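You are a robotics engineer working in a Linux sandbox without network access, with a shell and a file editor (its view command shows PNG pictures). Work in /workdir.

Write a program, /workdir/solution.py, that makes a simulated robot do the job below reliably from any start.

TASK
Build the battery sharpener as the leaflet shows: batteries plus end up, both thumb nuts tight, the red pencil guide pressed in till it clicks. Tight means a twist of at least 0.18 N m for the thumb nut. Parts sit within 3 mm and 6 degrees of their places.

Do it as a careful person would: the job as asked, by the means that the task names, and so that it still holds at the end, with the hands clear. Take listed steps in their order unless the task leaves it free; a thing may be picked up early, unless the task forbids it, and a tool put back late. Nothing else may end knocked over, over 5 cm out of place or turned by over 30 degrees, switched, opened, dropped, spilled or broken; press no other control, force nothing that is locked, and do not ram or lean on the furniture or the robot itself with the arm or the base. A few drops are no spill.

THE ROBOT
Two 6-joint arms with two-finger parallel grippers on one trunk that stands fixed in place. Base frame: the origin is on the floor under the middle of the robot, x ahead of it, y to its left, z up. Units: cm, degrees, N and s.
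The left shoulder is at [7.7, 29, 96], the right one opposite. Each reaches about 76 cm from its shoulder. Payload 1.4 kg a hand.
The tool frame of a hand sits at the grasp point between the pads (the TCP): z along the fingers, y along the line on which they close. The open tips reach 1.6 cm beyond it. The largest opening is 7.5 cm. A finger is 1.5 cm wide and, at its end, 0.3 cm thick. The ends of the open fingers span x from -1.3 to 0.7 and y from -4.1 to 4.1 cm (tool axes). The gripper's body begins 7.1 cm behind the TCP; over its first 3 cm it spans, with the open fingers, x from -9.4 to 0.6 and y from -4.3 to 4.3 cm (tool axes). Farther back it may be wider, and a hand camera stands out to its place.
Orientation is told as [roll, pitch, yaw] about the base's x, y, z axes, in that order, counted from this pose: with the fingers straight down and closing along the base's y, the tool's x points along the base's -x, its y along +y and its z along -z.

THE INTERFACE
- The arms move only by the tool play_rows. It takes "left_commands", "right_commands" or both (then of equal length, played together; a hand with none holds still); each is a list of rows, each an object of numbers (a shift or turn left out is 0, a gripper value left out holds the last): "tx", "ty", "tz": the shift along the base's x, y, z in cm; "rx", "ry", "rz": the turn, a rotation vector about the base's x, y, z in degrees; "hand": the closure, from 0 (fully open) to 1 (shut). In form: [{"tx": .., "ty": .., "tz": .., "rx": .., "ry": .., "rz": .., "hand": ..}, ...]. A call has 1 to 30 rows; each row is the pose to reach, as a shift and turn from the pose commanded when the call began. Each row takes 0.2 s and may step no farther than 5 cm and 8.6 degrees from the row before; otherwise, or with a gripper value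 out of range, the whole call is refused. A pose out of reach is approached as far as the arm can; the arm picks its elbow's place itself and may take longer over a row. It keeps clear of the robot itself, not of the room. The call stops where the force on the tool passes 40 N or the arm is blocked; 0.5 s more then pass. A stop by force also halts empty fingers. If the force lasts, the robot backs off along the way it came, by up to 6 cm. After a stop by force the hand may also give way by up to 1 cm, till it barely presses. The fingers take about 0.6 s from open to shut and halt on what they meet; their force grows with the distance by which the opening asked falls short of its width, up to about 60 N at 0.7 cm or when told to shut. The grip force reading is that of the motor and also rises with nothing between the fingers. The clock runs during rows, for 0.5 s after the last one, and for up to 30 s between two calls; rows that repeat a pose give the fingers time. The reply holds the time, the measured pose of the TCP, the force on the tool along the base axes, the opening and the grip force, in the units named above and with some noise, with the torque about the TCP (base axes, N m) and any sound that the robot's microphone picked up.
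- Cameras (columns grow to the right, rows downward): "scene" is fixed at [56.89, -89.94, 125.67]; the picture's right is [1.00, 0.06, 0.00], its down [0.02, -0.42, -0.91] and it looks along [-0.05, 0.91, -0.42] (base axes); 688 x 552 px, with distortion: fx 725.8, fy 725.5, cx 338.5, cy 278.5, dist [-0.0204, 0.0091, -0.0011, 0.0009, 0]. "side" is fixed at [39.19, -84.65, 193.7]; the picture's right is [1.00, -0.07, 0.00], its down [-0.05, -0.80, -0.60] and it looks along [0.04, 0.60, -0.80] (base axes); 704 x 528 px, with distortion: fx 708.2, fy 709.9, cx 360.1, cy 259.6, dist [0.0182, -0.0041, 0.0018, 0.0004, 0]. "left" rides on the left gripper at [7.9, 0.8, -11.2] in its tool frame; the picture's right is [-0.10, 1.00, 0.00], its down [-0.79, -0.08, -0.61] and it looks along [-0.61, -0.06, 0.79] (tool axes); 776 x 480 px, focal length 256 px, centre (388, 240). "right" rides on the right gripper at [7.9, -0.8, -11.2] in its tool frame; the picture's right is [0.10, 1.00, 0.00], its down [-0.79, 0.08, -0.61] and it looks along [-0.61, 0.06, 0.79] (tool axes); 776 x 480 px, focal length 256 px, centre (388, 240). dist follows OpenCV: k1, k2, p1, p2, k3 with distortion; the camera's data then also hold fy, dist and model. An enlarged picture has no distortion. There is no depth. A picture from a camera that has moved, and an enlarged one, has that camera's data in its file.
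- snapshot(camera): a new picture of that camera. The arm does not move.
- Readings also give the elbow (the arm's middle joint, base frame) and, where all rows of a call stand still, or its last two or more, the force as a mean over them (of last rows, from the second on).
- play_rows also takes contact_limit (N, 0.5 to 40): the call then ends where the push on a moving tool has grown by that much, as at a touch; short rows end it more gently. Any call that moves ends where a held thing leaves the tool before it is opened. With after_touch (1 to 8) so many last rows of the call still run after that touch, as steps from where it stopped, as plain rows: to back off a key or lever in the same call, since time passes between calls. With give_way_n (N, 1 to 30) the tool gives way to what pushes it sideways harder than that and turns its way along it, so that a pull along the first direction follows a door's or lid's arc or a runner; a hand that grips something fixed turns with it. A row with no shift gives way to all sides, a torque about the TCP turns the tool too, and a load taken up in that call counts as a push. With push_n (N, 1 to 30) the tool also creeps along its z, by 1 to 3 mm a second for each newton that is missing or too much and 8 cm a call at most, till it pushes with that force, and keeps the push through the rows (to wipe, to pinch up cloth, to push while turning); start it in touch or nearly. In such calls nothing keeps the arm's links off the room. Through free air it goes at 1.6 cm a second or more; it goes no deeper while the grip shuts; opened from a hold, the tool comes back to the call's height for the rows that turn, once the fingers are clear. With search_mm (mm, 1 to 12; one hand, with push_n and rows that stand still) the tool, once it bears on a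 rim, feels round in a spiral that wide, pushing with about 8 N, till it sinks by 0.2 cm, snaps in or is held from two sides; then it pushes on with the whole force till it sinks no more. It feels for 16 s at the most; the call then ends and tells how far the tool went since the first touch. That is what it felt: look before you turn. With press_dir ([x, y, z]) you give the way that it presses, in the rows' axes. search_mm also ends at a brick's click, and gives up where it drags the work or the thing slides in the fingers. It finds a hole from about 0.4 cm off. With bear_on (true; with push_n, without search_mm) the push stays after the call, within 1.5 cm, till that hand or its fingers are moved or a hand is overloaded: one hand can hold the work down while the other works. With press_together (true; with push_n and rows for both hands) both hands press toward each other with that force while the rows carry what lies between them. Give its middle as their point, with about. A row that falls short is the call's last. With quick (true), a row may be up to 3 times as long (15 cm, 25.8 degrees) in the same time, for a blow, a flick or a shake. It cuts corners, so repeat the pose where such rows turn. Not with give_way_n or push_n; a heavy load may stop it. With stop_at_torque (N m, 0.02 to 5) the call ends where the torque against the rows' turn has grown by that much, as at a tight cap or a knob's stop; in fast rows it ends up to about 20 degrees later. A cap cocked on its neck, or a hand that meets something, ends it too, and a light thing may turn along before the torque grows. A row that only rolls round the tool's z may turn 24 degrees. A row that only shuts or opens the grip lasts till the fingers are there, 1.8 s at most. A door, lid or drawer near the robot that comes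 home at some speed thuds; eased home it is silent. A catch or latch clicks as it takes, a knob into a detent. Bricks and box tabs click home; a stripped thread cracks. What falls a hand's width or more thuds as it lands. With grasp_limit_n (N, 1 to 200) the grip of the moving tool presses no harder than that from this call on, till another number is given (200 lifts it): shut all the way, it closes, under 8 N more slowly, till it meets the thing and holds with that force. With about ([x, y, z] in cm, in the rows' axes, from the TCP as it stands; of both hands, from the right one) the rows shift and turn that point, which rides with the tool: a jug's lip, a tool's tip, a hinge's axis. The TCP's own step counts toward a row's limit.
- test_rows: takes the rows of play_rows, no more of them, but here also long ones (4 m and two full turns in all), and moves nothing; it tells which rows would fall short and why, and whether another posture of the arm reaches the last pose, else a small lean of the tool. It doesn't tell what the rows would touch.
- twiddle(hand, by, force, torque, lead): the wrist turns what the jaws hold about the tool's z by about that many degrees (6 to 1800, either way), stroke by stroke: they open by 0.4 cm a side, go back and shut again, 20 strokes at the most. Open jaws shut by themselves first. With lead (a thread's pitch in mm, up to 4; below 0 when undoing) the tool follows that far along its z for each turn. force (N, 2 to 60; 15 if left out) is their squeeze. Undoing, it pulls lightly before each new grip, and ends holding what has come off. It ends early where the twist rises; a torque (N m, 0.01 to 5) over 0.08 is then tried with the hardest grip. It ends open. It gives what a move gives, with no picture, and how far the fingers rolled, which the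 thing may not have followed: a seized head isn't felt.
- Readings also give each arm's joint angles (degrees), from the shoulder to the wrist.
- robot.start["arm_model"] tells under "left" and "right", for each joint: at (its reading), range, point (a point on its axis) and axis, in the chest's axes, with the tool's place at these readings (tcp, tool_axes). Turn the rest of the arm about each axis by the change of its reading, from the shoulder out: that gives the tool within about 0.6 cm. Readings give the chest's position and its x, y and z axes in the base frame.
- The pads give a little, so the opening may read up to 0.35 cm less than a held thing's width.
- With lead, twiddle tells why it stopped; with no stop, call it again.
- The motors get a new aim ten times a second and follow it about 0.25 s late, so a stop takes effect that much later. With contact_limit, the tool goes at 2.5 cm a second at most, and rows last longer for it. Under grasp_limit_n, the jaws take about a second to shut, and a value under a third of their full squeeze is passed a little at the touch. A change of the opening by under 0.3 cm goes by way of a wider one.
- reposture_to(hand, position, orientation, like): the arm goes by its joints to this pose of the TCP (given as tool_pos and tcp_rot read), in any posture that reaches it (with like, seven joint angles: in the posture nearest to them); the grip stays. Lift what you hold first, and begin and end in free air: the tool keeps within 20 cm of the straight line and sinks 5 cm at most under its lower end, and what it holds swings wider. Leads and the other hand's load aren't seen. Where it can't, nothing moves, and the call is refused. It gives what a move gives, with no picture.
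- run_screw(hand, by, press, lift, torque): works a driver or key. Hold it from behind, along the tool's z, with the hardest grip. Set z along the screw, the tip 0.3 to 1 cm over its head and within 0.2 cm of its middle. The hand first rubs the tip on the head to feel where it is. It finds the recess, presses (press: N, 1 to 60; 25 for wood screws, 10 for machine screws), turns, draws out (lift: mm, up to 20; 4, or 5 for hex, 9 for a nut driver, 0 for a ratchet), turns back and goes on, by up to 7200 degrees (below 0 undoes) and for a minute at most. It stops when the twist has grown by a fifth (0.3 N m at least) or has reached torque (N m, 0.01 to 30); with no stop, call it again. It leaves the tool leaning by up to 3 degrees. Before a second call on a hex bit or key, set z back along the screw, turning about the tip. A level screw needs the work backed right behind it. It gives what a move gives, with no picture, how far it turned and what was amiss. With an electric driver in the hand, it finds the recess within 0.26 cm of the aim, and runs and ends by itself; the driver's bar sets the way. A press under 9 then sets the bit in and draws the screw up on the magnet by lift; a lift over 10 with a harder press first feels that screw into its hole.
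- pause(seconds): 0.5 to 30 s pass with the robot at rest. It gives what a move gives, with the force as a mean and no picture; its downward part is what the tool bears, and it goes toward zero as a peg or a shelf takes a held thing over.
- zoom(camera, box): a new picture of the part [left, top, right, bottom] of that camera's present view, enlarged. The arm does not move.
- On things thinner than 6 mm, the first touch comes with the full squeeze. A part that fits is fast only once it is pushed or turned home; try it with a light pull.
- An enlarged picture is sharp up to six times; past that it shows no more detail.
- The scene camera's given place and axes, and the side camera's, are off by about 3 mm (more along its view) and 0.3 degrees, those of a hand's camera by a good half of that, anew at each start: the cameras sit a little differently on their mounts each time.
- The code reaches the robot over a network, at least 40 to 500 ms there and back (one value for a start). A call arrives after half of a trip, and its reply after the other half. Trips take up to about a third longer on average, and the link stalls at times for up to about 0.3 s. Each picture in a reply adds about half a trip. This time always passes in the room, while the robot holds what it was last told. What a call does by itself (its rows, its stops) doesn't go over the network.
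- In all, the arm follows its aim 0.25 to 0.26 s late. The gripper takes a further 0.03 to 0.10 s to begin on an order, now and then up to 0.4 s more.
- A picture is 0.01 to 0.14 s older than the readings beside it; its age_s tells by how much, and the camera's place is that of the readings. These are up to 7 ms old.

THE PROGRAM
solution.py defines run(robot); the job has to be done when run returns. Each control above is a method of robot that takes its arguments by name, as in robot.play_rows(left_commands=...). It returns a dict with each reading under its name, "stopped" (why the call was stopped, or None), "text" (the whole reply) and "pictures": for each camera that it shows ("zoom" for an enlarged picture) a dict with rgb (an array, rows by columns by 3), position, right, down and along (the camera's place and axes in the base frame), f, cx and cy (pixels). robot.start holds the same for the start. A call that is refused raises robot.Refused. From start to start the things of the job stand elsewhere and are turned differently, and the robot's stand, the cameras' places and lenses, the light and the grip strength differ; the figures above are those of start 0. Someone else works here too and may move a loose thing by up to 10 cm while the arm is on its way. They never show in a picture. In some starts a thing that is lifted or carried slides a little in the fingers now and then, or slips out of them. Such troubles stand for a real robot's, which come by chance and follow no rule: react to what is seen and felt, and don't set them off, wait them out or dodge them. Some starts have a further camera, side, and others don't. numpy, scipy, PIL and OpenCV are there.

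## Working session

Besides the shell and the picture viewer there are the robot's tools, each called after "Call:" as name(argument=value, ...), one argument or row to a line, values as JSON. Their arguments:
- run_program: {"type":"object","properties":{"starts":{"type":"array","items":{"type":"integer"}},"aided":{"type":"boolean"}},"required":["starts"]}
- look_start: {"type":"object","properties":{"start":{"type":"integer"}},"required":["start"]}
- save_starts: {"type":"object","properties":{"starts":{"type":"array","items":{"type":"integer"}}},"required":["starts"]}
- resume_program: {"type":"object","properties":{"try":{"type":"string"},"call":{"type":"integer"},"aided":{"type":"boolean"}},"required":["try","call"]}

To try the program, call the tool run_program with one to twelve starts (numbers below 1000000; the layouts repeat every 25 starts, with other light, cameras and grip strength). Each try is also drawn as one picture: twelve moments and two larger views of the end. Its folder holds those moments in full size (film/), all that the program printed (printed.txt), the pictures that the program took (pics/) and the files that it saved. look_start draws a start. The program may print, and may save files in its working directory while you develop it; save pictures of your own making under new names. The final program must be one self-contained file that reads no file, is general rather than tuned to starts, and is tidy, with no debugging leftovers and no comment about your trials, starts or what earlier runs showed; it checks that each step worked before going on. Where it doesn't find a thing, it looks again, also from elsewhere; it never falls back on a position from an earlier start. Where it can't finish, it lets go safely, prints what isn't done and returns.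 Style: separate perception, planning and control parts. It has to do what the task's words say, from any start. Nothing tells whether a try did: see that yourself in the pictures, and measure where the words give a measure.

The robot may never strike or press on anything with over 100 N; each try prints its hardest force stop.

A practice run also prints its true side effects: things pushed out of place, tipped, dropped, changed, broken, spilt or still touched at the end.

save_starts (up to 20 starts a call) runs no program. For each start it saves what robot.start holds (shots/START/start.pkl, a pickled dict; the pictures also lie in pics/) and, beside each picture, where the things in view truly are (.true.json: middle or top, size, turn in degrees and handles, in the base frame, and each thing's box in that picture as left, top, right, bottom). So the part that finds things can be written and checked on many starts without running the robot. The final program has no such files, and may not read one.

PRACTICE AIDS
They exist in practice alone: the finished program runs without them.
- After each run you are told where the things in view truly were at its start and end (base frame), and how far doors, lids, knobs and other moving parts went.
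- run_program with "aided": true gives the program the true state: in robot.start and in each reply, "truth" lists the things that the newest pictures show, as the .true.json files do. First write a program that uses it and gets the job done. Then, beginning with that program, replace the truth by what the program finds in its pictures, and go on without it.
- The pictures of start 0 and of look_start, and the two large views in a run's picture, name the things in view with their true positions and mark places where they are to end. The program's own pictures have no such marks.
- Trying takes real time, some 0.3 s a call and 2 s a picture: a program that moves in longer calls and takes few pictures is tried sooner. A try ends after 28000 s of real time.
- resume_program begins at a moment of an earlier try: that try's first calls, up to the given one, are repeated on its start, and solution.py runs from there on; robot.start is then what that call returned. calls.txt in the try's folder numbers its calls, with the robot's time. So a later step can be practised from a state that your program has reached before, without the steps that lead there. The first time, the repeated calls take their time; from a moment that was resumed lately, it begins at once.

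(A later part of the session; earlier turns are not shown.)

View /tmp/a.png

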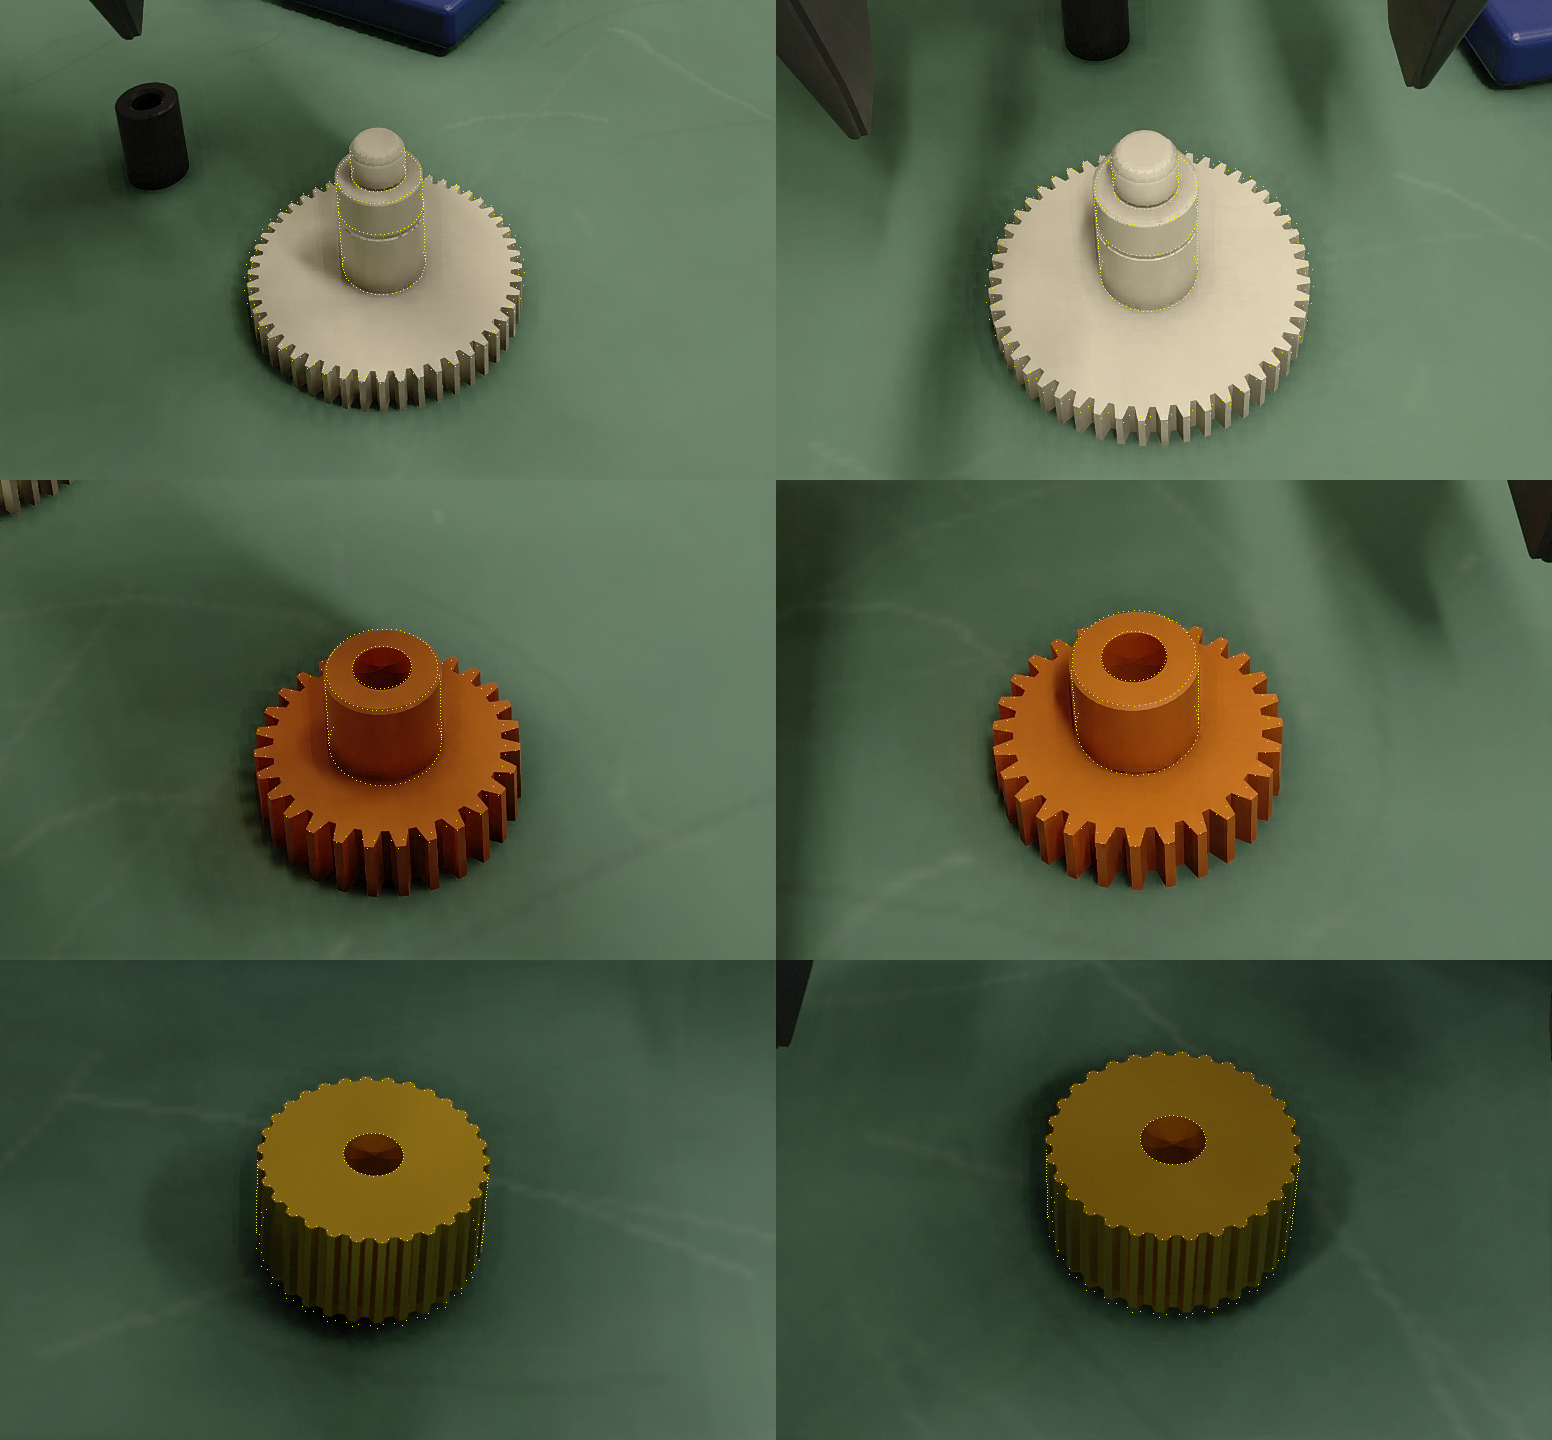

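```bash
cd /workdir; ls; ls src dev runs; wc -l src/* dev/*.py; cat src/a_geometry.py src/b_models.py
```

```text
dev
pics
runs
shots
solution.py
src
start0
dev:
__pycache__
basic.py
dims.py
errors.pkl
hand0.py
kin.py
mont.py
util.py
vis.py

runs:
002_start0
003_start8
004_start9
005_start0
005_start3
005_start9
006_start3
006_start9

src:
__pycache__
a_geometry.py
b_models.py
c_vision.py
d_chain.py
      0 src/__pycache__
    102 src/a_geometry.py
     96 src/b_models.py
    235 src/c_vision.py
     87 src/d_chain.py
     41 dev/basic.py
     55 dev/dims.py
     40 dev/hand0.py
     38 dev/kin.py
     14 dev/mont.py
     12 dev/util.py
    167 dev/vis.py
    887 total
import itertools
from collections import namedtuple

import cv2
import numpy as np
from scipy.spatial import ConvexHull
from scipy.spatial.transform import Rotation

cv2.setNumThreads(1)

# ======================================================================================
# Geometry (cm; degrees where a name says yaw or tilt, else radians)
# ======================================================================================

UP = np.array([0.0, 0.0, 1.0])
FINGERS_DOWN = np.diag([-1.0, 1.0, -1.0])


def turn(vector):
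    """Rotation matrix of a rotation vector."""
    return cv2.Rodrigues(np.array(vector, float))[0]


def turn_vector(matrix):
    return Rotation.from_matrix(matrix).as_rotvec()


def unit(vector):
    return np.asarray(vector, float) / (np.linalg.norm(vector) + 1e-12)


def wrap(degrees):
    return (degrees + 180.0) % 360.0 - 180.0


def heading(vector):
    return float(np.degrees(np.arctan2(vector[1], vector[0])))


def direction(yaw):
    return np.array([np.cos(np.radians(yaw)), np.sin(np.radians(yaw)), 0.0])


class Pose:
    """A rigid placement: position p and axes R."""

    def __init__(self, p=(0, 0, 0), R=None):
        self.p = np.array(p, float)
        self.R = np.eye(3) if R is None else np.array(R, float)

    def __matmul__(self, other):
        return Pose(self.p + self.R @ other.p, self.R @ other.R)

    def __call__(self, points):
        return np.asarray(points) @ self.R.T + self.p

    def inverse(self):
        return Pose(-self.R.T @ self.p, self.R.T)

    def shifted(self, shift):
        return Pose(self.p + shift, self.R)

    def lifted(self, height):
        return self.shifted(UP * height)

    def moved(self, twist, pivot=None):
        """Shifted by twist[:3] and turned by twist[3:] about the pivot (else its own origin)."""
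        pivot = self.p if pivot is None else pivot
        R = turn(twist[3:])
        return Pose(pivot + twist[:3] + R @ (self.p - pivot), R @ self.R)

    def twist_to(self, other):
        return np.r_[other.p - self.p, turn_vector(other.R @ self.R.T)]

    @property
    def yaw(self):
        return heading(self.R[:, 0])

    @property
    def lean(self):
        """Degrees between its z axis and the vertical."""
        return float(np.degrees(np.arccos(np.clip(self.R[2, 2], -1, 1))))


def upright(p, yaw=0.0):
    return Pose(p, turn(UP * np.radians(yaw)))


def tool_pose(p, yaw, tilt):
    """Fingers closing level, leaning by tilt from straight down toward the heading yaw."""
    return Pose(p, turn(UP * np.radians(yaw)) @ turn([0, -np.radians(tilt), 0]) @ FINGERS_DOWN)


def yaw_and_tilt(tool):
    yaw = heading(tool.R[:, 1]) - 90.0
    return wrap(yaw), float(np.degrees(np.arctan2(tool.R[:, 2] @ direction(yaw), -tool.R[2, 2])))


def proper(axes):
    """The rotation matrix nearest to rounded axes (columns)."""
    u, _, vt = np.linalg.svd(np.array(axes, float))
    return u @ vt
from a_geometry import *
# ======================================================================================
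# Models: the parts, each with its origin at the middle of its foot, and the gripper
# ======================================================================================

# Solids hide things, are kept clear of, and have a paint.
Tube = namedtuple("Tube", "bore radius z0 z1 paint x y", defaults=(0, 0))
Box = namedtuple("Box", "half_x half_y z0 z1 paint x y", defaults=(0, 0))
# Edges are what a picture shows of a shape.
Rim = namedtuple("Rim", "radius z x y", defaults=(0, 0))
Flanks = namedtuple("Flanks", "radius z0 z1 x y", defaults=(0, 0))
Line = namedtuple("Line", "a b")
Teeth = namedtuple("Teeth", "count root tip root_share tip_share z")
Shape = namedtuple("Shape", "solids edges")


def frame(half_x, half_y, z):
    corners = [(half_x, half_y), (-half_x, half_y), (-half_x, -half_y), (half_x, -half_y)]
    return [Line((*corners[i - 1], z), (*corners[i], z)) for i in range(4)]


def posts(half_x, half_y, z0, z1):
    return [Line((x, y, z0), (x, y, z1)) for x in (-half_x, half_x) for y in (-half_y, half_y)]


POST, DRIVE_PIN, IDLER_PIN = (-8.4, 0.0), (-4.6, 0.0), (-0.7, 0.0)
RODS = ((2.2, 3.6), (2.2, -3.6))
WELLS = ((6.4, 2.15), (6.4, -2.15))
PINS = ((POST, 4.3), (DRIVE_PIN, 3.3), (IDLER_PIN, 3.2), (RODS[0], 12.1), (RODS[1], 12.1))
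DECK_X, MOTOR_X = -2.7, 1.2

SHAPES = {
    "base": Shape(
        [Box(9.5, 5, 0.3, 1.5, "blue"), Box(9.3, 4.8, 0, 0.3, "black"),
         *[Tube(0, 0.3, 1.5, top, "steel", *xy) for xy, top in PINS],
         *[Tube(1.4, 1.66, 1.5, 3.5, "black", *xy) for xy in WELLS]],
        [*frame(9.45, 4.95, 1.45), *frame(9.5, 5, 0.3),
         *[Flanks(0.3, 1.7, top - (1.3 if top > 10 else 0.3), *xy) for xy, top in PINS],
         *[Rim(0.3, top - 1.4, *xy) for xy, top in PINS[3:]],
         *[edge for xy in WELLS for edge in (Rim(1.66, 1.5, *xy), Rim(1.62, 3.5, *xy), Flanks(1.66, 1.5, 3.4, *xy))]]),
    "drive gear": Shape(
        [Tube(0, 2.45, 0, 0.6, "white"), Tube(0, 0.8, 0.6, 2.7, "white"), Tube(0, 0.5, 2.7, 3.5, "white")],
        [Teeth(52, 2.46, 2.69, 0.6, 0.3, 0.6), Rim(0.8, 0.6), Rim(0.8, 2.0), Rim(0.78, 2.68), Flanks(0.8, 0.6, 2.6),
         Flanks(0.5, 2.7, 3.3), Rim(0.5, 2.7)]),
    "idler gear": Shape(
        [Tube(0.33, 1.3, 0, 0.6, "orange"), Tube(0.33, 0.65, 0.6, 1.7, "orange")],
        [Teeth(28, 1.28, 1.5, 0.6, 0.3, 0.6), Rim(0.65, 0.6), Rim(0.63, 1.68), Rim(0.33, 1.7), Flanks(0.65, 0.6, 1.6)]),
    "spacer": Shape(
        [Tube(0.33, 0.7, 0, 2, "black")],
        [Rim(0.7, 0.04), Rim(0.7, 1.95), Rim(0.66, 2), Rim(0.43, 2), Rim(0.33, 1.9), Flanks(0.7, 0.05, 1.95)]),
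    "gear deck": Shape(
        [Box(6.4, 4.4, 0, 0.3, "grey"), Tube(1.45, 1.75, 0.3, 1.8, "grey", MOTOR_X - DECK_X)],
        [*frame(6.4, 4.4, 0.3), *frame(6.4, 4.4, 0), Rim(0.9, 0.3, DRIVE_PIN[0] - DECK_X),
         *[Rim(0.37, 0.3, x - DECK_X, y) for x, y in (POST, *RODS)],
         Rim(1.75, 0.3, MOTOR_X - DECK_X), Rim(1.73, 1.78, MOTOR_X - DECK_X), Rim(1.45, 1.7, MOTOR_X - DECK_X),
         Flanks(1.75, 0.3, 1.7, MOTOR_X - DECK_X)]),
    "motor": Shape(
        [Tube(0, 0.6, 0, 2.0, "brass"), Tube(0, 1.4, 2.0, 5.7, "steel"), Tube(0, 1.4, 5.7, 6.3, "black"),
         Tube(0, 0.4, 6.3, 6.4, "brass")],
        [Flanks(1.4, 2.3, 6.2), Rim(1.4, 2.1), Rim(1.4, 5.7), Rim(1.37, 6.27), Rim(0.4, 6.4)]),
    "cutter head": Shape(
        [Tube(0, 1.28, 0, 1, "steel"), Tube(0, 0.8, 1, 4.4, "black"), Tube(0, 1.28, 4.4, 5.2, "steel"),
         Tube(0.45, 0.8, 5.2, 6, "steel")],
        [Rim(1.28, 0.03), Rim(1.26, 0.98), Flanks(1.28, 0.05, 0.95), Rim(1.28, 4.42), Rim(1.26, 5.18), Flanks(1.28, 4.45, 5.15),
         Rim(0.8, 5.2), Rim(0.78, 5.98), Rim(0.58, 6), Rim(0.45, 5.87), Flanks(0.8, 5.25, 5.95)]),
    "shavings cup": Shape(
        [Tube(2.5, 2.8, 0, 5.4, "smoke"), Tube(1.4, 2.8, 0, 0.3, "smoke")],
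        [Rim(2.8, 0.03), Rim(2.78, 5.38), Rim(2.52, 5.38), Flanks(2.8, 0.05, 5.35)]),
    "ring gear": Shape(
        [Tube(1.5, 2.45, 0, 0.6, "black"), Tube(1.5, 2.8, 0.6, 1.4, "black")],
        [Rim(2.8, 0.62), Rim(2.78, 1.38), Flanks(2.8, 0.65, 1.35)]),
    "battery": Shape(
        [Tube(0, 1.31, 0, 3.35, "green"), Tube(0, 1.31, 3.35, 4.8, "steel"), Tube(0, 0.35, 4.8, 5, "steel")],
        [Rim(1.31, 0.15), Rim(1.31, 3.35), Rim(1.31, 4.65), Rim(1.24, 4.8), Rim(0.35, 5), Rim(0.35, 4.8), Flanks(1.31, 0.2, 4.6)]),
    "hood": Shape(
        [Box(9.5, 5, 0, 9.2, "blue"), Box(9.5, 5, 9.2, 9.4, "white"), Tube(1.05, 1.85, 9.4, 10.9, "blue", DRIVE_PIN[0])],
        [*frame(9.5, 5, 9.4), *frame(9.5, 5, 9.2), *frame(9.5, 5, 0), *posts(9.47, 4.97, 0.2, 9.0),
         *[Rim(0.4, 9.4, *xy) for xy in RODS], Rim(1.85, 9.4, DRIVE_PIN[0]), Rim(1.83, 10.88, DRIVE_PIN[0]),
         Flanks(1.85, 9.4, 10.8, DRIVE_PIN[0])]),
    "thumb nut": Shape(
        [Tube(0.33, 1.0, 0, 0.3, "brass"), Tube(0.33, 1.22, 0.3, 1.5, "brass")],
        [Teeth(30, 1.22, 1.31, 0.65, 0.4, 1.5), Teeth(30, 1.22, 1.31, 0.65, 0.4, 0.3), Rim(0.34, 1.5), Flanks(1.31, 0.35, 1.45)]),
    "pencil guide": Shape(
        [Tube(0, 1.0, 0, 1, "red"), Tube(0.45, 1.4, 1, 1.9, "red")],
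        [Rim(1.0, 0.05), Flanks(1.0, 0.1, 0.95), Rim(1.4, 1.02), Rim(1.38, 1.88), Rim(0.8, 1.9), Flanks(1.4, 1.05, 1.85)]),
}


class Body:
    """A shape at a pose."""

    def __init__(self, kind, pose):
        self.kind, self.pose, self.shape = kind, pose, SHAPES[kind]

    def at(self, pose):
        return Body(self.kind, pose)wc: src/__pycache__: Is a directory
```

```bash
cd /workdir; cat src/c_vision.py src/d_chain.py
```

```text
from b_models import *
# ======================================================================================
# Perception, part 1: laying the edges of a model on those of a picture
# ======================================================================================


def camera_pose(picture):
    return Pose(picture["position"], proper(np.transpose([picture["right"], picture["down"], picture["along"]])))


class View:
    """A picture with its pinhole camera; screens are convex things that may hide the scene."""

    def __init__(self, rgb, focal, centre, pose, screens=()):
        self.rgb, self.focal, self.centre, self.pose, self.screens = rgb, focal, np.array(centre), pose, screens
        self.size = np.array(rgb.shape[1::-1])
        self.cache = {}

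    @classmethod
    def of(cls, picture, pose=None, screens=()):
        rgb, focal, centre = np.ascontiguousarray(picture["rgb"]), picture["f"], (picture["cx"], picture["cy"])
        if picture.get("dist") is not None:
            lens = np.array([[focal, 0, centre[0]], [0, picture["fy"], centre[1]], [0, 0, 1]])
            plain = np.array([[focal, 0, centre[0]], [0, focal, centre[1]], [0, 0, 1]])
            rgb = cv2.undistort(rgb, lens, np.array(picture["dist"], float), None, plain)
        return cls(rgb, focal, centre, pose or camera_pose(picture), screens)

    def project(self, points):
        """Pixel coordinates and depths."""
        local = (np.asarray(points) - self.pose.p) @ self.pose.R
        return self.focal * local[..., :2] / np.maximum(local[..., 2:], 1e-3) + self.centre - 0.5, local[..., 2]

    def shows(self, pixels, depths, border=3):
        return (depths > 2) & (pixels > border).all(-1) & (pixels < self.size - 1 - border).all(-1)

    def scale_at(self, point):
        """Pixels to a cm."""
        return self.focal / max(2.0, (point - self.pose.p) @ self.pose.R[:, 2])

    def slopes(self, blur):
        """Colour gradients along x and y, relative to the local brightness."""
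        if blur not in self.cache:
            soft = cv2.GaussianBlur(self.rgb.astype(np.float32), (0, 0), blur)
            grey = cv2.transform(soft, np.full((1, 3), 1 / 3))
            level = (cv2.GaussianBlur(grey, (0, 0), 3 * blur) + 20) / float(1.25 * np.hypot(blur, 0.8))
            tone = cv2.transform(soft, 1.5 * np.eye(3) - 0.5 / 3)
            step = np.array([[-1, 0, 1]], np.float32)
            self.cache[blur] = np.dstack([cv2.filter2D(tone, -1, k) for k in (step, step.T)]) / level[..., None]
        return self.cache[blur]


def pick_pixels(image, pixels):
    """Bilinear samples of an image at a 2-d array of pixel coordinates."""
    pixels = np.ascontiguousarray(pixels, np.float32)
    return cv2.remap(image, pixels, None, cv2.INTER_LINEAR, borderMode=cv2.BORDER_REPLICATE)


def line_points(a, b, step):
    a, b = np.array(a, float), np.array(b, float)
    count = int(np.clip(np.linalg.norm(b - a) / step, 2, 40))
    return a + np.outer((np.arange(count) + 0.7) / (count + 0.4), b - a), np.tile(unit(b - a), (count, 1))


def ring_points(radius, angles, z):
    return np.c_[radius * np.cos(angles), radius * np.sin(angles), np.full(len(angles), z)]


def edge_points(edge, eye, step):
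    """Points and tangents along a model edge, as seen from eye."""
    if isinstance(edge, Line):
        return line_points(edge.a, edge.b, step)
    if isinstance(edge, Rim):
        count = int(np.clip(2 * np.pi * edge.radius / step, 10, 72))
        angles = (np.arange(count) + 0.5) * 2 * np.pi / count
        return ring_points(edge.radius, angles, edge.z) + (edge.x, edge.y, 0), ring_points(1, angles + np.pi / 2, 0)
    if isinstance(edge, Flanks):
        toward = eye[:2] - (edge.x, edge.y)
        aside = np.arccos(min(1.0, edge.radius / np.linalg.norm(toward)))
        left, right = ring_points(edge.radius, np.arctan2(toward[1], toward[0]) + np.array([aside, -aside]), 0)
        low, high = np.array([edge.x, edge.y, edge.z0]), np.array([edge.x, edge.y, edge.z1])
        pair = line_points(left + low, left + high, step), line_points(right + high, right + low, step)
        return tuple(np.vstack(part) for part in zip(*pair))
    pitch = 2 * np.pi / edge.count
    angles = np.arange(edge.count) * pitch
    corners = [ring_points(radius, angles + share * pitch / 2, edge.z) for radius, share in (
        (edge.root, -edge.root_share), (edge.tip, -edge.tip_share), (edge.tip, edge.tip_share), (edge.root, edge.root_share))]
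    starts, ends = np.vstack(corners[:3]), np.vstack(corners[1:])
    return (starts + ends) / 2, (ends - starts) / np.linalg.norm(ends - starts, axis=1, keepdims=True)


def slab_span(origin, rays, low, high):
    rays = np.where(np.abs(rays) < 1e-9, 1e-9, rays)
    a, b = (low - origin) / rays, (high - origin) / rays
    return np.minimum(a, b), np.maximum(a, b)


def disc_span(origin, rays, radius):
    a, b = (rays * rays).sum(1) + 1e-12, rays @ origin
    square = b * b - a * (origin @ origin - radius * radius)
    root = np.sqrt(np.maximum(square, 0))
    return np.where(square > 0, (-b - root) / a, np.inf), np.where(square > 0, (-b + root) / a, -np.inf)


def first_hit(solid, origin, rays, shrink=0.0):
    """Multiple of each ray at which it enters the solid; infinite where it misses."""
    near, far = slab_span(origin[2], rays[:, 2], solid.z0 + shrink, solid.z1 - shrink)
    flat = origin[:2] - (solid.x, solid.y)
    if isinstance(solid, Box):
        spans = [slab_span(flat[k], rays[:, k], shrink - half, half - shrink) for k, half in enumerate(solid[:2])]
    else:
        spans = [disc_span(flat, rays[:, :2], solid.radius - shrink)]
    for a, b in spans:
        near, far = np.maximum(near, a), np.minimum(far, b)
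    if isinstance(solid, Tube) and solid.bore:
        a, b = disc_span(flat, rays[:, :2], solid.bore + shrink)
        near = np.where((near >= a) & (near <= b), b, near)
    return np.where((near < far) & (near > 0), near, np.inf)


def unseen(view, points, bodies, shrink=0.06):
    """Which points are hidden by the bodies or by the view's screens."""
    eye = view.pose.p
    rays = points - eye
    hidden = np.zeros(len(points), bool)
    for body in bodies:
        origin, local = (eye - body.pose.p) @ body.pose.R, rays @ body.pose.R
        for solid in body.shape.solids:
            hidden |= first_hit(solid, origin, local, shrink) < 1
    for planes in view.screens:
        along, room = rays @ planes[:, :3].T, -(planes[:, :3] @ eye + planes[:, 3])
        steps = room / np.where(np.abs(along) < 1e-9, 1e-9, along)
        near, far = np.where(along < 0, steps, 0).max(1), np.where(along >= 0, steps, 1).min(1)
        hidden |= near < np.minimum(far, 1)
    return hidden


Outline = namedtuple("Outline", "points pixels normals pulls labels scales")


def outline(view, bodies, others, pivot, spacing=5.0):
    """Visible edge points of the bodies; pulls are the pixels that a twist moves each across its edge."""
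    points, tangents, labels = [], [], []
    for body in bodies:
        eye, step = body.pose.inverse()(view.pose.p), spacing / view.scale_at(body.pose.p)
        for edge in body.shape.edges:
            local, along = edge_points(edge, eye, step)
            labels.append(np.full(len(local), len(labels)))
            points.append(body.pose(local))
            tangents.append(along @ body.pose.R.T)
    points, tangents, labels = np.vstack(points), np.vstack(tangents), np.concatenate(labels)
    pixels, depths = view.project(points)
    keep = np.flatnonzero(view.shows(pixels, depths))
    keep = keep[~unseen(view, points[keep], [*bodies, *others])]
    points, pixels, depths = points[keep], pixels[keep], depths[keep]
    along = view.project(points + 0.01 * tangents[keep])[0] - pixels
    normals = np.c_[-along[:, 1], along[:, 0]] / (np.linalg.norm(along, axis=1, keepdims=True) + 1e-12)
    pull = np.c_[normals * view.focal, -(normals * (pixels - view.centre)).sum(1)] / depths[:, None] @ view.pose.R.T
    return Outline(points, pixels, normals, np.c_[pull, np.cross(points - pivot, pull)], labels[keep], view.focal / depths)


def edge_strength(view, pixels, normals, blur):
    """Colour step across and along the edges at a 2-d array of pixels, one row for each normal."""
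    slopes = view.slopes(blur)
    x, y = pick_pixels(slopes[..., :3], pixels), pick_pixels(slopes[..., 3:], pixels)
    nx, ny = normals.astype(np.float32).T[:, :, None, None]
    return np.linalg.norm(x * nx + y * ny, axis=2), np.linalg.norm(x * ny - y * nx, axis=2)


def edge_peaks(view, line, reach):
    """Offsets and weights of the picture's edges along each normal of an outline."""
    steps = np.arange(-reach - 1, reach + 2)
    across, along = edge_strength(view, line.pixels[:, None] + line.normals[:, None] * steps[:, None], line.normals,
                                  1.0 if reach < 11 else 2.0)
    before, peak, after = across[:, :-2], across[:, 1:-1], across[:, 2:]
    offsets = steps[1:-1] + np.clip(0.5 * (before - after) / np.minimum(before - 2 * peak + after, -1e-6), -0.5, 0.5)
    real = (peak > before) & (peak >= after) & (along[:, 1:-1] < 0.6 * peak)
    return offsets, np.where(real, peak ** 2 / (peak ** 2 + 0.12 ** 2), 0)


Fit = namedtuple("Fit", "move information quality count")


def fit_edges(views, bodies, others, spread, reaches=(8, 4, 3), start=None):
    """The rigid move of the bodies that lays their edges on the pictures'.

    spread holds the six expected errors along and about the first body's axes, or their 6 x 6
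    information in the room's axes. Each model edge may be a little off by itself.
    """
    pivot = bodies[0].pose.p
    prior = np.array(spread, float)
    if prior.ndim == 1:
        axes = np.kron(np.eye(2), bodies[0].pose.R)
        prior = axes @ np.diag(prior ** -2) @ axes.T
    twist = np.zeros(6) if start is None else np.array(start, float)
    for reach in reaches:
        moved = [body.at(body.pose.moved(twist, pivot)) for body in bodies]
        seen = [(view, outline(view, moved, others, pivot + twist[:3])) for view in views]
        seen = [(view, line) for view, line in seen if len(line.points) > 3]
        if not seen:
            return Fit(Pose(), np.zeros((6, 6)), 0.0, 0)
        offsets, strengths = map(np.vstack, zip(*[edge_peaks(view, line, reach + 1) for view, line in seen]))
        pulls = np.vstack([line.pulls for _, line in seen])
        labels = np.concatenate([line.labels + 1000 * i for i, (_, line) in enumerate(seen)])
        members = (labels[:, None] == np.unique(labels)).astype(float)
        slack = np.hypot(0.25, 0.004 * np.concatenate([line.scales for _, line in seen]))
        design = np.c_[pulls, members * slack[:, None]]
        step = np.zeros(design.shape[1])
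        for width in np.geomspace(0.6 * reach, max(0.8, 0.2 * reach), 6):
            votes = (strengths * np.exp(-0.5 * ((offsets - (design @ step)[:, None]) / width) ** 2)) ** 2
            total = votes.sum(1)
            targets, found = (votes * offsets).sum(1) / (total + 1e-12), total / (total + 0.1)
            weighted = design.T * found / width ** 2
            normal = weighted @ design + np.diag(np.r_[np.zeros(6), np.ones(len(step) - 6)])
            normal[:6, :6] += prior
            step = np.linalg.solve(normal, weighted @ targets - np.r_[prior @ twist, np.zeros(len(step) - 6)])
        twist = twist + step[:6]
    information = np.linalg.inv(np.linalg.inv(normal)[:6, :6]) - prior
    return Fit(Pose().moved(twist, pivot), information, float(found.mean()), len(found))


def best_shift(view, bodies, others, radius):
    """The twist across the line of sight, within radius cm, that best lays the bodies on edges."""
    pivot = bodies[0].pose.p
    line = outline(view, bodies, others, pivot, spacing=8.0)
    if len(line.points) < 4:
        return np.zeros(6)
    scale = view.scale_at(pivot)
    stride = max(1.0, radius * scale / 20)
    steps = np.arange(-20, 21) * stride
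    shifts = np.array([s for s in itertools.product(steps, steps) if np.hypot(*s) <= radius * scale + 1])
    across, along = edge_strength(view, line.pixels[:, None] + shifts * (line.scales / scale)[:, None, None],
                                  line.normals, 1.0 if stride < 1.8 else 2.0)
    strength = np.maximum(across - along, 0)
    scores = (strength / (strength + 0.2)).mean(0) * (1 - 0.15 * (shifts ** 2).sum(1) / (radius * scale + 1) ** 2)
    return np.r_[view.pose.R[:, :2] @ shifts[scores.argmax()] / scale, 0, 0, 0]
from a_geometry import *
# ======================================================================================
# Arm model: kinematics, and the error between the readings and the true hand
# ======================================================================================


class Chain:
    """One arm. Joints: swing, shoulder, elbow (0 is straight), wrist pitch, wrist bend, roll."""

    # Spread of the error terms: joint zeros, sag under weight, arm's foot, tool's seat.
    ERROR_SPREAD = np.r_[np.radians([2, 3, 4, 4, 3, 3]), np.radians([0.3, 0.5, 0.7, 0.5]),
                         [0.5] * 3, np.radians([0.6] * 3), [0.4] * 3, np.radians([0.5, 0.5, 1.5])]

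    def __init__(self, start, side):
        model = start["arm_model"][side]
        real = [i for i, axis in enumerate(model["axis"]) if any(axis)]
        chest = Pose(start["chest position"], proper(np.transpose(start["chest axes"])))
        points = chest(np.array(model["point"])[real])
        axes = np.array(model["axis"])[real] @ chest.R.T
        tool = chest @ Pose(model["tcp"], proper(np.transpose(model["tool_axes"])))
        wrist = points[4] + axes[4] * ((points[3] - points[4]) @ axes[4])
        self.foot = np.r_[points[0, :2], points[1, 2]]
        self.links = np.linalg.norm(np.diff([self.foot, *points[1:4], wrist], axis=0), axis=1)
        self.tip = tool.R.T @ (tool.p - wrist)
        self.errors = np.zeros(len(self.ERROR_SPREAD))
        joints = self.solve(tool)[0]
        signs = np.sign((self.forward(joints)[2] * axes).sum(1))
        travel = np.array(model["range"])[real] - np.array(model["at"])[real, None]
        self.limits = np.sort(joints[:, None] + signs[:, None] * np.radians(travel), axis=1)
        self.limits[2, 0] = 0.0

    def forward(self, joints):
        """Tool pose, with a point on each joint's axis and the axes."""
        swing, bend, roll = joints[0], joints[4], joints[5]
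        out = np.array([np.cos(swing), np.sin(swing), 0.0])
        across = np.array([-out[1], out[0], 0.0])
        pitches = np.r_[np.pi / 2, np.cumsum(joints[1:4])]
        steps = self.links[:, None] * (np.outer(np.sin(pitches), out) + np.outer(np.cos(pitches), UP))
        points = self.foot + np.cumsum(steps, axis=0)
        bent = turn(UP * swing) @ turn([0, pitches[3], 0]) @ turn([bend, 0, 0])
        R = bent @ turn(UP * roll)
        return (Pose(points[3] + R @ self.tip, R), np.vstack([self.foot, points, points[3]]),
                np.array([UP, across, across, across, bent[:, 0], bent[:, 2]]))

    def solve(self, tool):
        """Joints for a tool pose, and by how much the pose lies beyond the stretched arm."""
        offset, upper, fore, wrist = self.links
        x, y, z = tool.p - tool.R @ self.tip - self.foot
        swing = np.arctan2(y, x)
        M = turn(-UP * swing) @ tool.R
        pitch = np.arctan2(M[0, 2], M[2, 2]) % (2 * np.pi)
        out, up = np.hypot(x, y) - offset - wrist * np.sin(pitch), z - wrist * np.cos(pitch)
        span = np.hypot(out, up)
        elbow = np.arccos(np.clip((span ** 2 - upper ** 2 - fore ** 2) / (2 * upper * fore), -1, 1))
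        shoulder = np.arctan2(out, up) - np.arctan2(fore * np.sin(elbow), upper + fore * np.cos(elbow))
        joints = [swing, shoulder, elbow, pitch - shoulder - elbow,
                  np.arcsin(np.clip(-M[1, 2], -1, 1)), np.arctan2(M[1, 0], M[1, 1])]
        return np.array(joints), span - upper - fore

    def joint_error(self, joints, errors):
        levers = np.sin(np.cumsum(joints[1:4]))
        loads = np.cumsum((levers * [7.0, 4.5, 1.0])[::-1])[::-1]
        sag = np.r_[0, errors[6:10] * np.r_[loads - [7.0, 4.0, 0.0], np.sin(joints[4])], 0]
        return errors[:6] + sag

    def mounts(self, errors):
        return Pose().moved(errors[10:16], self.foot), Pose().moved(errors[16:22])

    def true_pose(self, read, errors=None):
        """Where the tool truly is when it reads so."""
        errors = self.errors if errors is None else errors
        joints = self.solve(read)[0]
        foot, seat = self.mounts(errors)
        rest = self.forward(joints)[0].inverse() @ read
        return foot @ self.forward(joints + self.joint_error(joints, errors))[0] @ rest @ seat

    def joints_for(self, tool):
        """Joint readings that put the tool truly there, and their margin to the limits (degrees)."""
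        foot, seat = self.mounts(self.errors)
        true, beyond = self.solve(foot.inverse() @ tool @ seat.inverse())
        joints = true - self.joint_error(true - self.joint_error(true, self.errors), self.errors)
        margins = np.degrees(np.minimum(joints - self.limits[:, 0], self.limits[:, 1] - joints))
        margins[2] = 0.5 * min(margins[2], np.degrees(true[2]))
        return joints, (margins.min() if beyond < 0 else min(margins.min(), -beyond))

    def reading_for(self, tool):
        return self.forward(self.joints_for(tool)[0])[0]
```

```bash
cd /workdir; cat dev/hand0.py dev/dims.py dev/mont.py dev/util.py solution.py
```

```text
import sys;sys.path[:0]=['/workdir/src']
from d_chain import *
import pickle,builtins
LOG=open('log.txt','a')
np.set_printoptions(precision=2,suppress=True,linewidth=250)
def print(*a,**k): builtins.print(*a,file=LOG,flush=True)
class Hand:
    def __init__(s,robot,side,st=None):
        s.robot=robot;s.side=side;s.chain=Chain(robot.start,side)
        if st is not None: s.chain.errors=pickle.load(open('/workdir/dev/errors.pkl','rb'))[st,side]
        s.take(robot.start);s.aim=s.read;s.closure=0
        p=robot.start['pictures'][side]
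        s.mount=s.read.inverse()@Pose(p['position'],proper(np.transpose([p['right'],p['down'],p['along']])))
    def take(s,r):
        k=s.side;s.rep=r
        s.read=Pose(r[k+'_tool_pos'],Rotation.from_euler('xyz',r[k+'_tcp_rot'],degrees=True).as_matrix()@FINGERS_DOWN)
        s.F=np.array(r[k+'_ft_force']);s.T=np.array(r[k+'_torque']);s.w=r[k+'_grip_width']
    @property
    def pose(s): return s.chain.true_pose(s.read)
    def go(s,goal=None,width=None,step=3,hold=0,tag='',ang=6.5,**kw):
        a=s.chain.true_pose(s.aim);goal=goal or a;t=a.twist_to(goal)
        n=int(max(1,np.ceil(np.linalg.norm(t[:3])/step),np.ceil(np.degrees(np.linalg.norm(t[3:]))/ang)))
        if width is not None: s.closure=1-width/7.5
        P=[s.chain.reading_for(a.moved(t*min(1,(i+1)/n))) for i in range(n+hold)]
        for i in range(0,len(P),24):
            rows=[dict(zip(['tx','ty','tz','rx','ry','rz'],map(float,s.aim.twist_to(p)*np.r_[1,1,1,[180/np.pi]*3])),hand=s.closure) for p in P[i:i+24]]
            r=s.robot.play_rows(**{s.side+'_commands':rows},**kw);s.take(r);s.aim=s.read if r['stopped'] else P[i:i+24][-1]
            if r['stopped']: break
        e=goal.twist_to(s.pose)
        print('%s t=%.1f goal %s err %s %s F %s T %s w %.2f %s'%(tag,r['time'],goal.p,e[:3],np.degrees(e[3:]),s.F,s.T,s.w,r['stopped'] or ''))
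        return r
    def zoom(s,P,margin=1.15):
        cam=s.pose@s.mount;Q=cam.inverse()(np.atleast_2d(P));uv=Q[:,:2]/Q[:,2:]*256.2+(388,240)
        lo,hi=uv.min(0),uv.max(0);c=(lo+hi)/2;w=min(776,max(129,(hi-lo)[0]*margin,(hi-lo)[1]*margin*776/480));h=w*480/776
        l=np.clip(c[0]-w/2,0,776-w);t=np.clip(c[1]-h/2,0,480-h)
        r=s.robot.zoom(camera=s.side,box=[int(l),int(t),int(l+w),int(t+h)])
        return r['pictures']['zoom']
NAMES={'sharpener base':'base','drive gear':'drive','idler gear':'idler','spacer':'spacer','gear deck':'deck','motor':'motor','cutter head':'cutter','shavings cup':'cup','ring gear':'ring','battery':'battery','sharpener hood':'hood','thumb nut':'nut'}
def things(rep): return [(NAMES.get(t['name'],t['name']),upright([*t['centre'][:2],t['foot_top_z'][0]],t['yaw']),np.array(t['size'])) for t in rep['truth']]
def corners(T,size): return T(np.array([[a*size[0]/2,b*size[1]/2,c*size[2]] for a in(-1,1) for b in(-1,1) for c in(0,1)]))
import sys;sys.path[:0]=['/workdir/src','/workdir/dev']
from c_vision import *
import pickle
from PIL import Image
np.set_printoptions(precision=3,suppress=True,linewidth=200)
K={'drive':'drive gear','idler':'idler gear','deck':'gear deck','cutter':'cutter head','cup':'shavings cup','ring':'ring gear','nut':'thumb nut','guide':'pencil guide'}
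def draw(view,bodies,others=(),gamma=.7,img=None,col=(255,255,0),spacing=5):
    im=(255*(view.rgb/255)**gamma).astype(np.uint8) if img is None else img
    l=outline(view,bodies,others,bodies[0].pose.p,spacing)
    for u,v in np.rint(l.pixels).astype(int): im[v,u]=col
    return im
def fitone(v,b,sp=(1,1,1,.02,.02,.1),others=()):
    best=None;T=[e for e in b.shape.edges if isinstance(e,Teeth)]
    for k in range(4 if T else 1):
        c=b.at(b.pose.moved([0,0,0,0,0,k*2*np.pi/T[0].count/4 if T else 0]))
        s=best_shift(v,[c],others,1.5)
        f=fit_edges([v],[c],others,sp,(14,8,4,3,3),s)
        if best is None or f.quality>best[0].quality: best=(f,c.at(f.move@c.pose))
    return best
def residuals(items,kind):
    E=SHAPES[kind].edges;rows={i:[] for i in range(len(E))}
    for v,b in items:
        l=outline(v,[b],[],b.pose.p,3);off,st=edge_peaks(v,l,4)
        w=st*np.exp(-.5*(off/2.5)**2);k=w.argmax(1);o=off[np.arange(len(k)),k];ww=w.max(1)
        P=b.pose.inverse()(l.points);g=l.pulls[:,:3]@b.pose.R
        for i,e in enumerate(E):
            m=l.labels==i
            c=np.array([getattr(e,'x',0),getattr(e,'y',0),0]);r=(P[m]-c)*[1,1,0]
            if isinstance(e,Line):
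                d=unit(np.subtract(e.b,e.a));r=r-np.outer(r@d,d)
            r/=np.linalg.norm(r,axis=1,keepdims=True)+1e-9
            rows[i].append(np.c_[(g[m]*r).sum(1),g[m][:,2],g[m][:,0],g[m][:,1],o[m],ww[m]])
    for i,e in enumerate(E):
        A=np.vstack(rows[i])
        if len(A)<4: continue
        X=A[:,:4] if getattr(e,'x',0) else A[:,:2];w=A[:,5]**2
        for it in range(5):
            x=np.linalg.solve(X.T@(X*w[:,None])+np.eye(X.shape[1])*3000,X.T@(w*A[:,4]));r=A[:,4]-X@x;w=A[:,5]**2/(1+r*r)
        print('   %-60s n %3d hit %.2f d %s rms %.2f'%(str(type(e).__name__)+str(tuple(e)),len(A),np.mean(A[:,5]>.3),x,np.sqrt((w*r*r).sum()/(w.sum()+1e-9))))
def loadall():
    D=[]
    for r in ('006_start9','006_start3'):
        D+=[dict(d,run=r) for d in pickle.load(open('/workdir/runs/%s/data.pkl'%r,'rb'))]
    return D
if __name__=='__main__':
    D=loadall();ims=[]
    for name in sys.argv[1:]:
        kind=K.get(name,name);items=[]
        for d in D:
            if d['name']!=name or 'test' in d or (name=='idler' and d['run'][-1]=='9'): continue
            v=View.of(d['pic'],d['cam']);f,b=fitone(v,Body(kind,d['T']))
            print(name,'q %.2f'%f.quality,'shift',b.pose.p-d['T'].p,'lean %.2f'%b.pose.lean);items.append((v,b))
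        residuals(items,kind)
        for v,b in items[-2:]: ims.append(draw(v,[b],spacing=4)[::-1,::-1])
    Image.fromarray(np.vstack([np.hstack(ims[i:i+2]) for i in range(0,len(ims),2)])).save('/tmp/a.png')
#!/usr/bin/env python3
import sys,glob
from PIL import Image,ImageDraw
# usage: mont.py out cols scale files...
out,cols,sc=sys.argv[1],int(sys.argv[2]),float(sys.argv[3])
fs=sys.argv[4:]
ims=[Image.open(f).convert('RGB') for f in fs]
ims=[im.resize((int(im.width*sc),int(im.height*sc)),Image.LANCZOS) for im in ims]
w=max(i.width for i in ims);h=max(i.height for i in ims)
W=Image.new('RGB',(w*cols,h*((len(ims)+cols-1)//cols)))
for i,im in enumerate(ims):
    ImageDraw.Draw(im).text((3,3),fs[i].split('/')[-1][:-4],fill=(255,255,0))
    W.paste(im,((i%cols)*w,(i//cols)*h))
W.save(out)
import json,numpy as np,glob,os
from PIL import Image
def load(path):
    d=json.load(open(path[:-4]+'.json'))
    p={k:(np.array(v) if isinstance(v,list) else v) for k,v in d.items()}
    p['rgb']=np.array(Image.open(path).convert('RGB'));return p
def ray(p,u,v):
    return p['along']+p['right']*(u-p['cx'])/p['f']+p['down']*(v-p['cy'])/p['f']
def onz(p,u,v,z):
    d=ray(p,u,v);return p['position']+d*(z-p['position'][2])/d[2]
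def height(p,u,v,xy):
    d=ray(p,u,v);t=((xy[:2]-p['position'][:2])@d[:2])/(d[:2]@d[:2]);return (p['position']+t*d)[2]
import sys,os,time;sys.path.insert(0,'/workdir/dev')
from hand0 import *
import util
def run(robot):
    s=robot.start;st=int(os.getcwd().split('start')[-1])
    H={k:Hand(robot,k,st) for k in('left','right')}
    TH=things(s);data=[]
    for k,sg in(('left',1),('right',-1)): H[k].go(tool_pose([28,sg*45,100],0,0))
    def rec(h,name,T,size,**kw):
        data.append(dict(name=name,T=T,side=h.side,pic=h.zoom(corners(T,size)),read=h.read,cam=h.pose@h.mount,**kw))
    b=[t for t in TH if t[0]=='base'][0]
    for k in H:
        h=H[k];seen=set()
        for name,T,size in TH:
            d={a:np.linalg.norm((T.p-H[a].chain.foot)[:2]) for a in H}
            if name!='base' and (min(d,key=d.get)!=k or name in seen): continue
            seen.add(name);az=heading(T.p-h.chain.foot);n=0
            for tilt,dy,back in((0,0,0),(30,0,1),(15,45,0),(15,-45,0),(20,0,3),(35,0,6),(35,0,12)):
                z=max(T.p[2]+size[2]+2.5,82 if tilt>20 else 78)+(4 if name in('base','hood','deck') else 0)
                g=tool_pose(np.r_[T.p[:2],z]-direction(az+dy)*(back+(3 if name=='base' else 0)),az+dy,tilt)
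                if h.chain.joints_for(g)[1]<5 or n>=3: continue
                up=tool_pose(np.r_[g.p[:2]-direction(az)[:2]*3,91],az+dy,tilt)
                if h.chain.joints_for(up)[1]<2: continue
                if name!='base' and np.linalg.norm((b[1]([2.2,0,0])-(g.p+direction(az+dy)*4))[:2])<12: g.p[2]=max(g.p[2],88)
                h.go(up);h.go(g,hold=1,tag=name);n+=1
                rec(h,name,T,size);h.go(up)
        if k=='left':
            az=heading(b[1].p-h.chain.foot);g=tool_pose(b[1]([-4.6,-3,8]),az+15,25)
            h.go(g.lifted(8));h.go(g)
            for d in [(.3,0,0)]*2+[(-.3,0,0)]*3+[(0,.3,0)]*2+[(0,-.3,0)]*3+[(0,0,.3)]*2+[(0,0,-.3)]*3:
                g=g.shifted(d);h.go(g,tag='bl');rec(h,'base',b[1],np.array([19,10,3]),test=d)
            h.go(g.lifted(10))
        h.go(tool_pose([28,(1 if k=='left' else -1)*45,100],0,0))
    pickle.dump(data,open('data.pkl','wb'))
```

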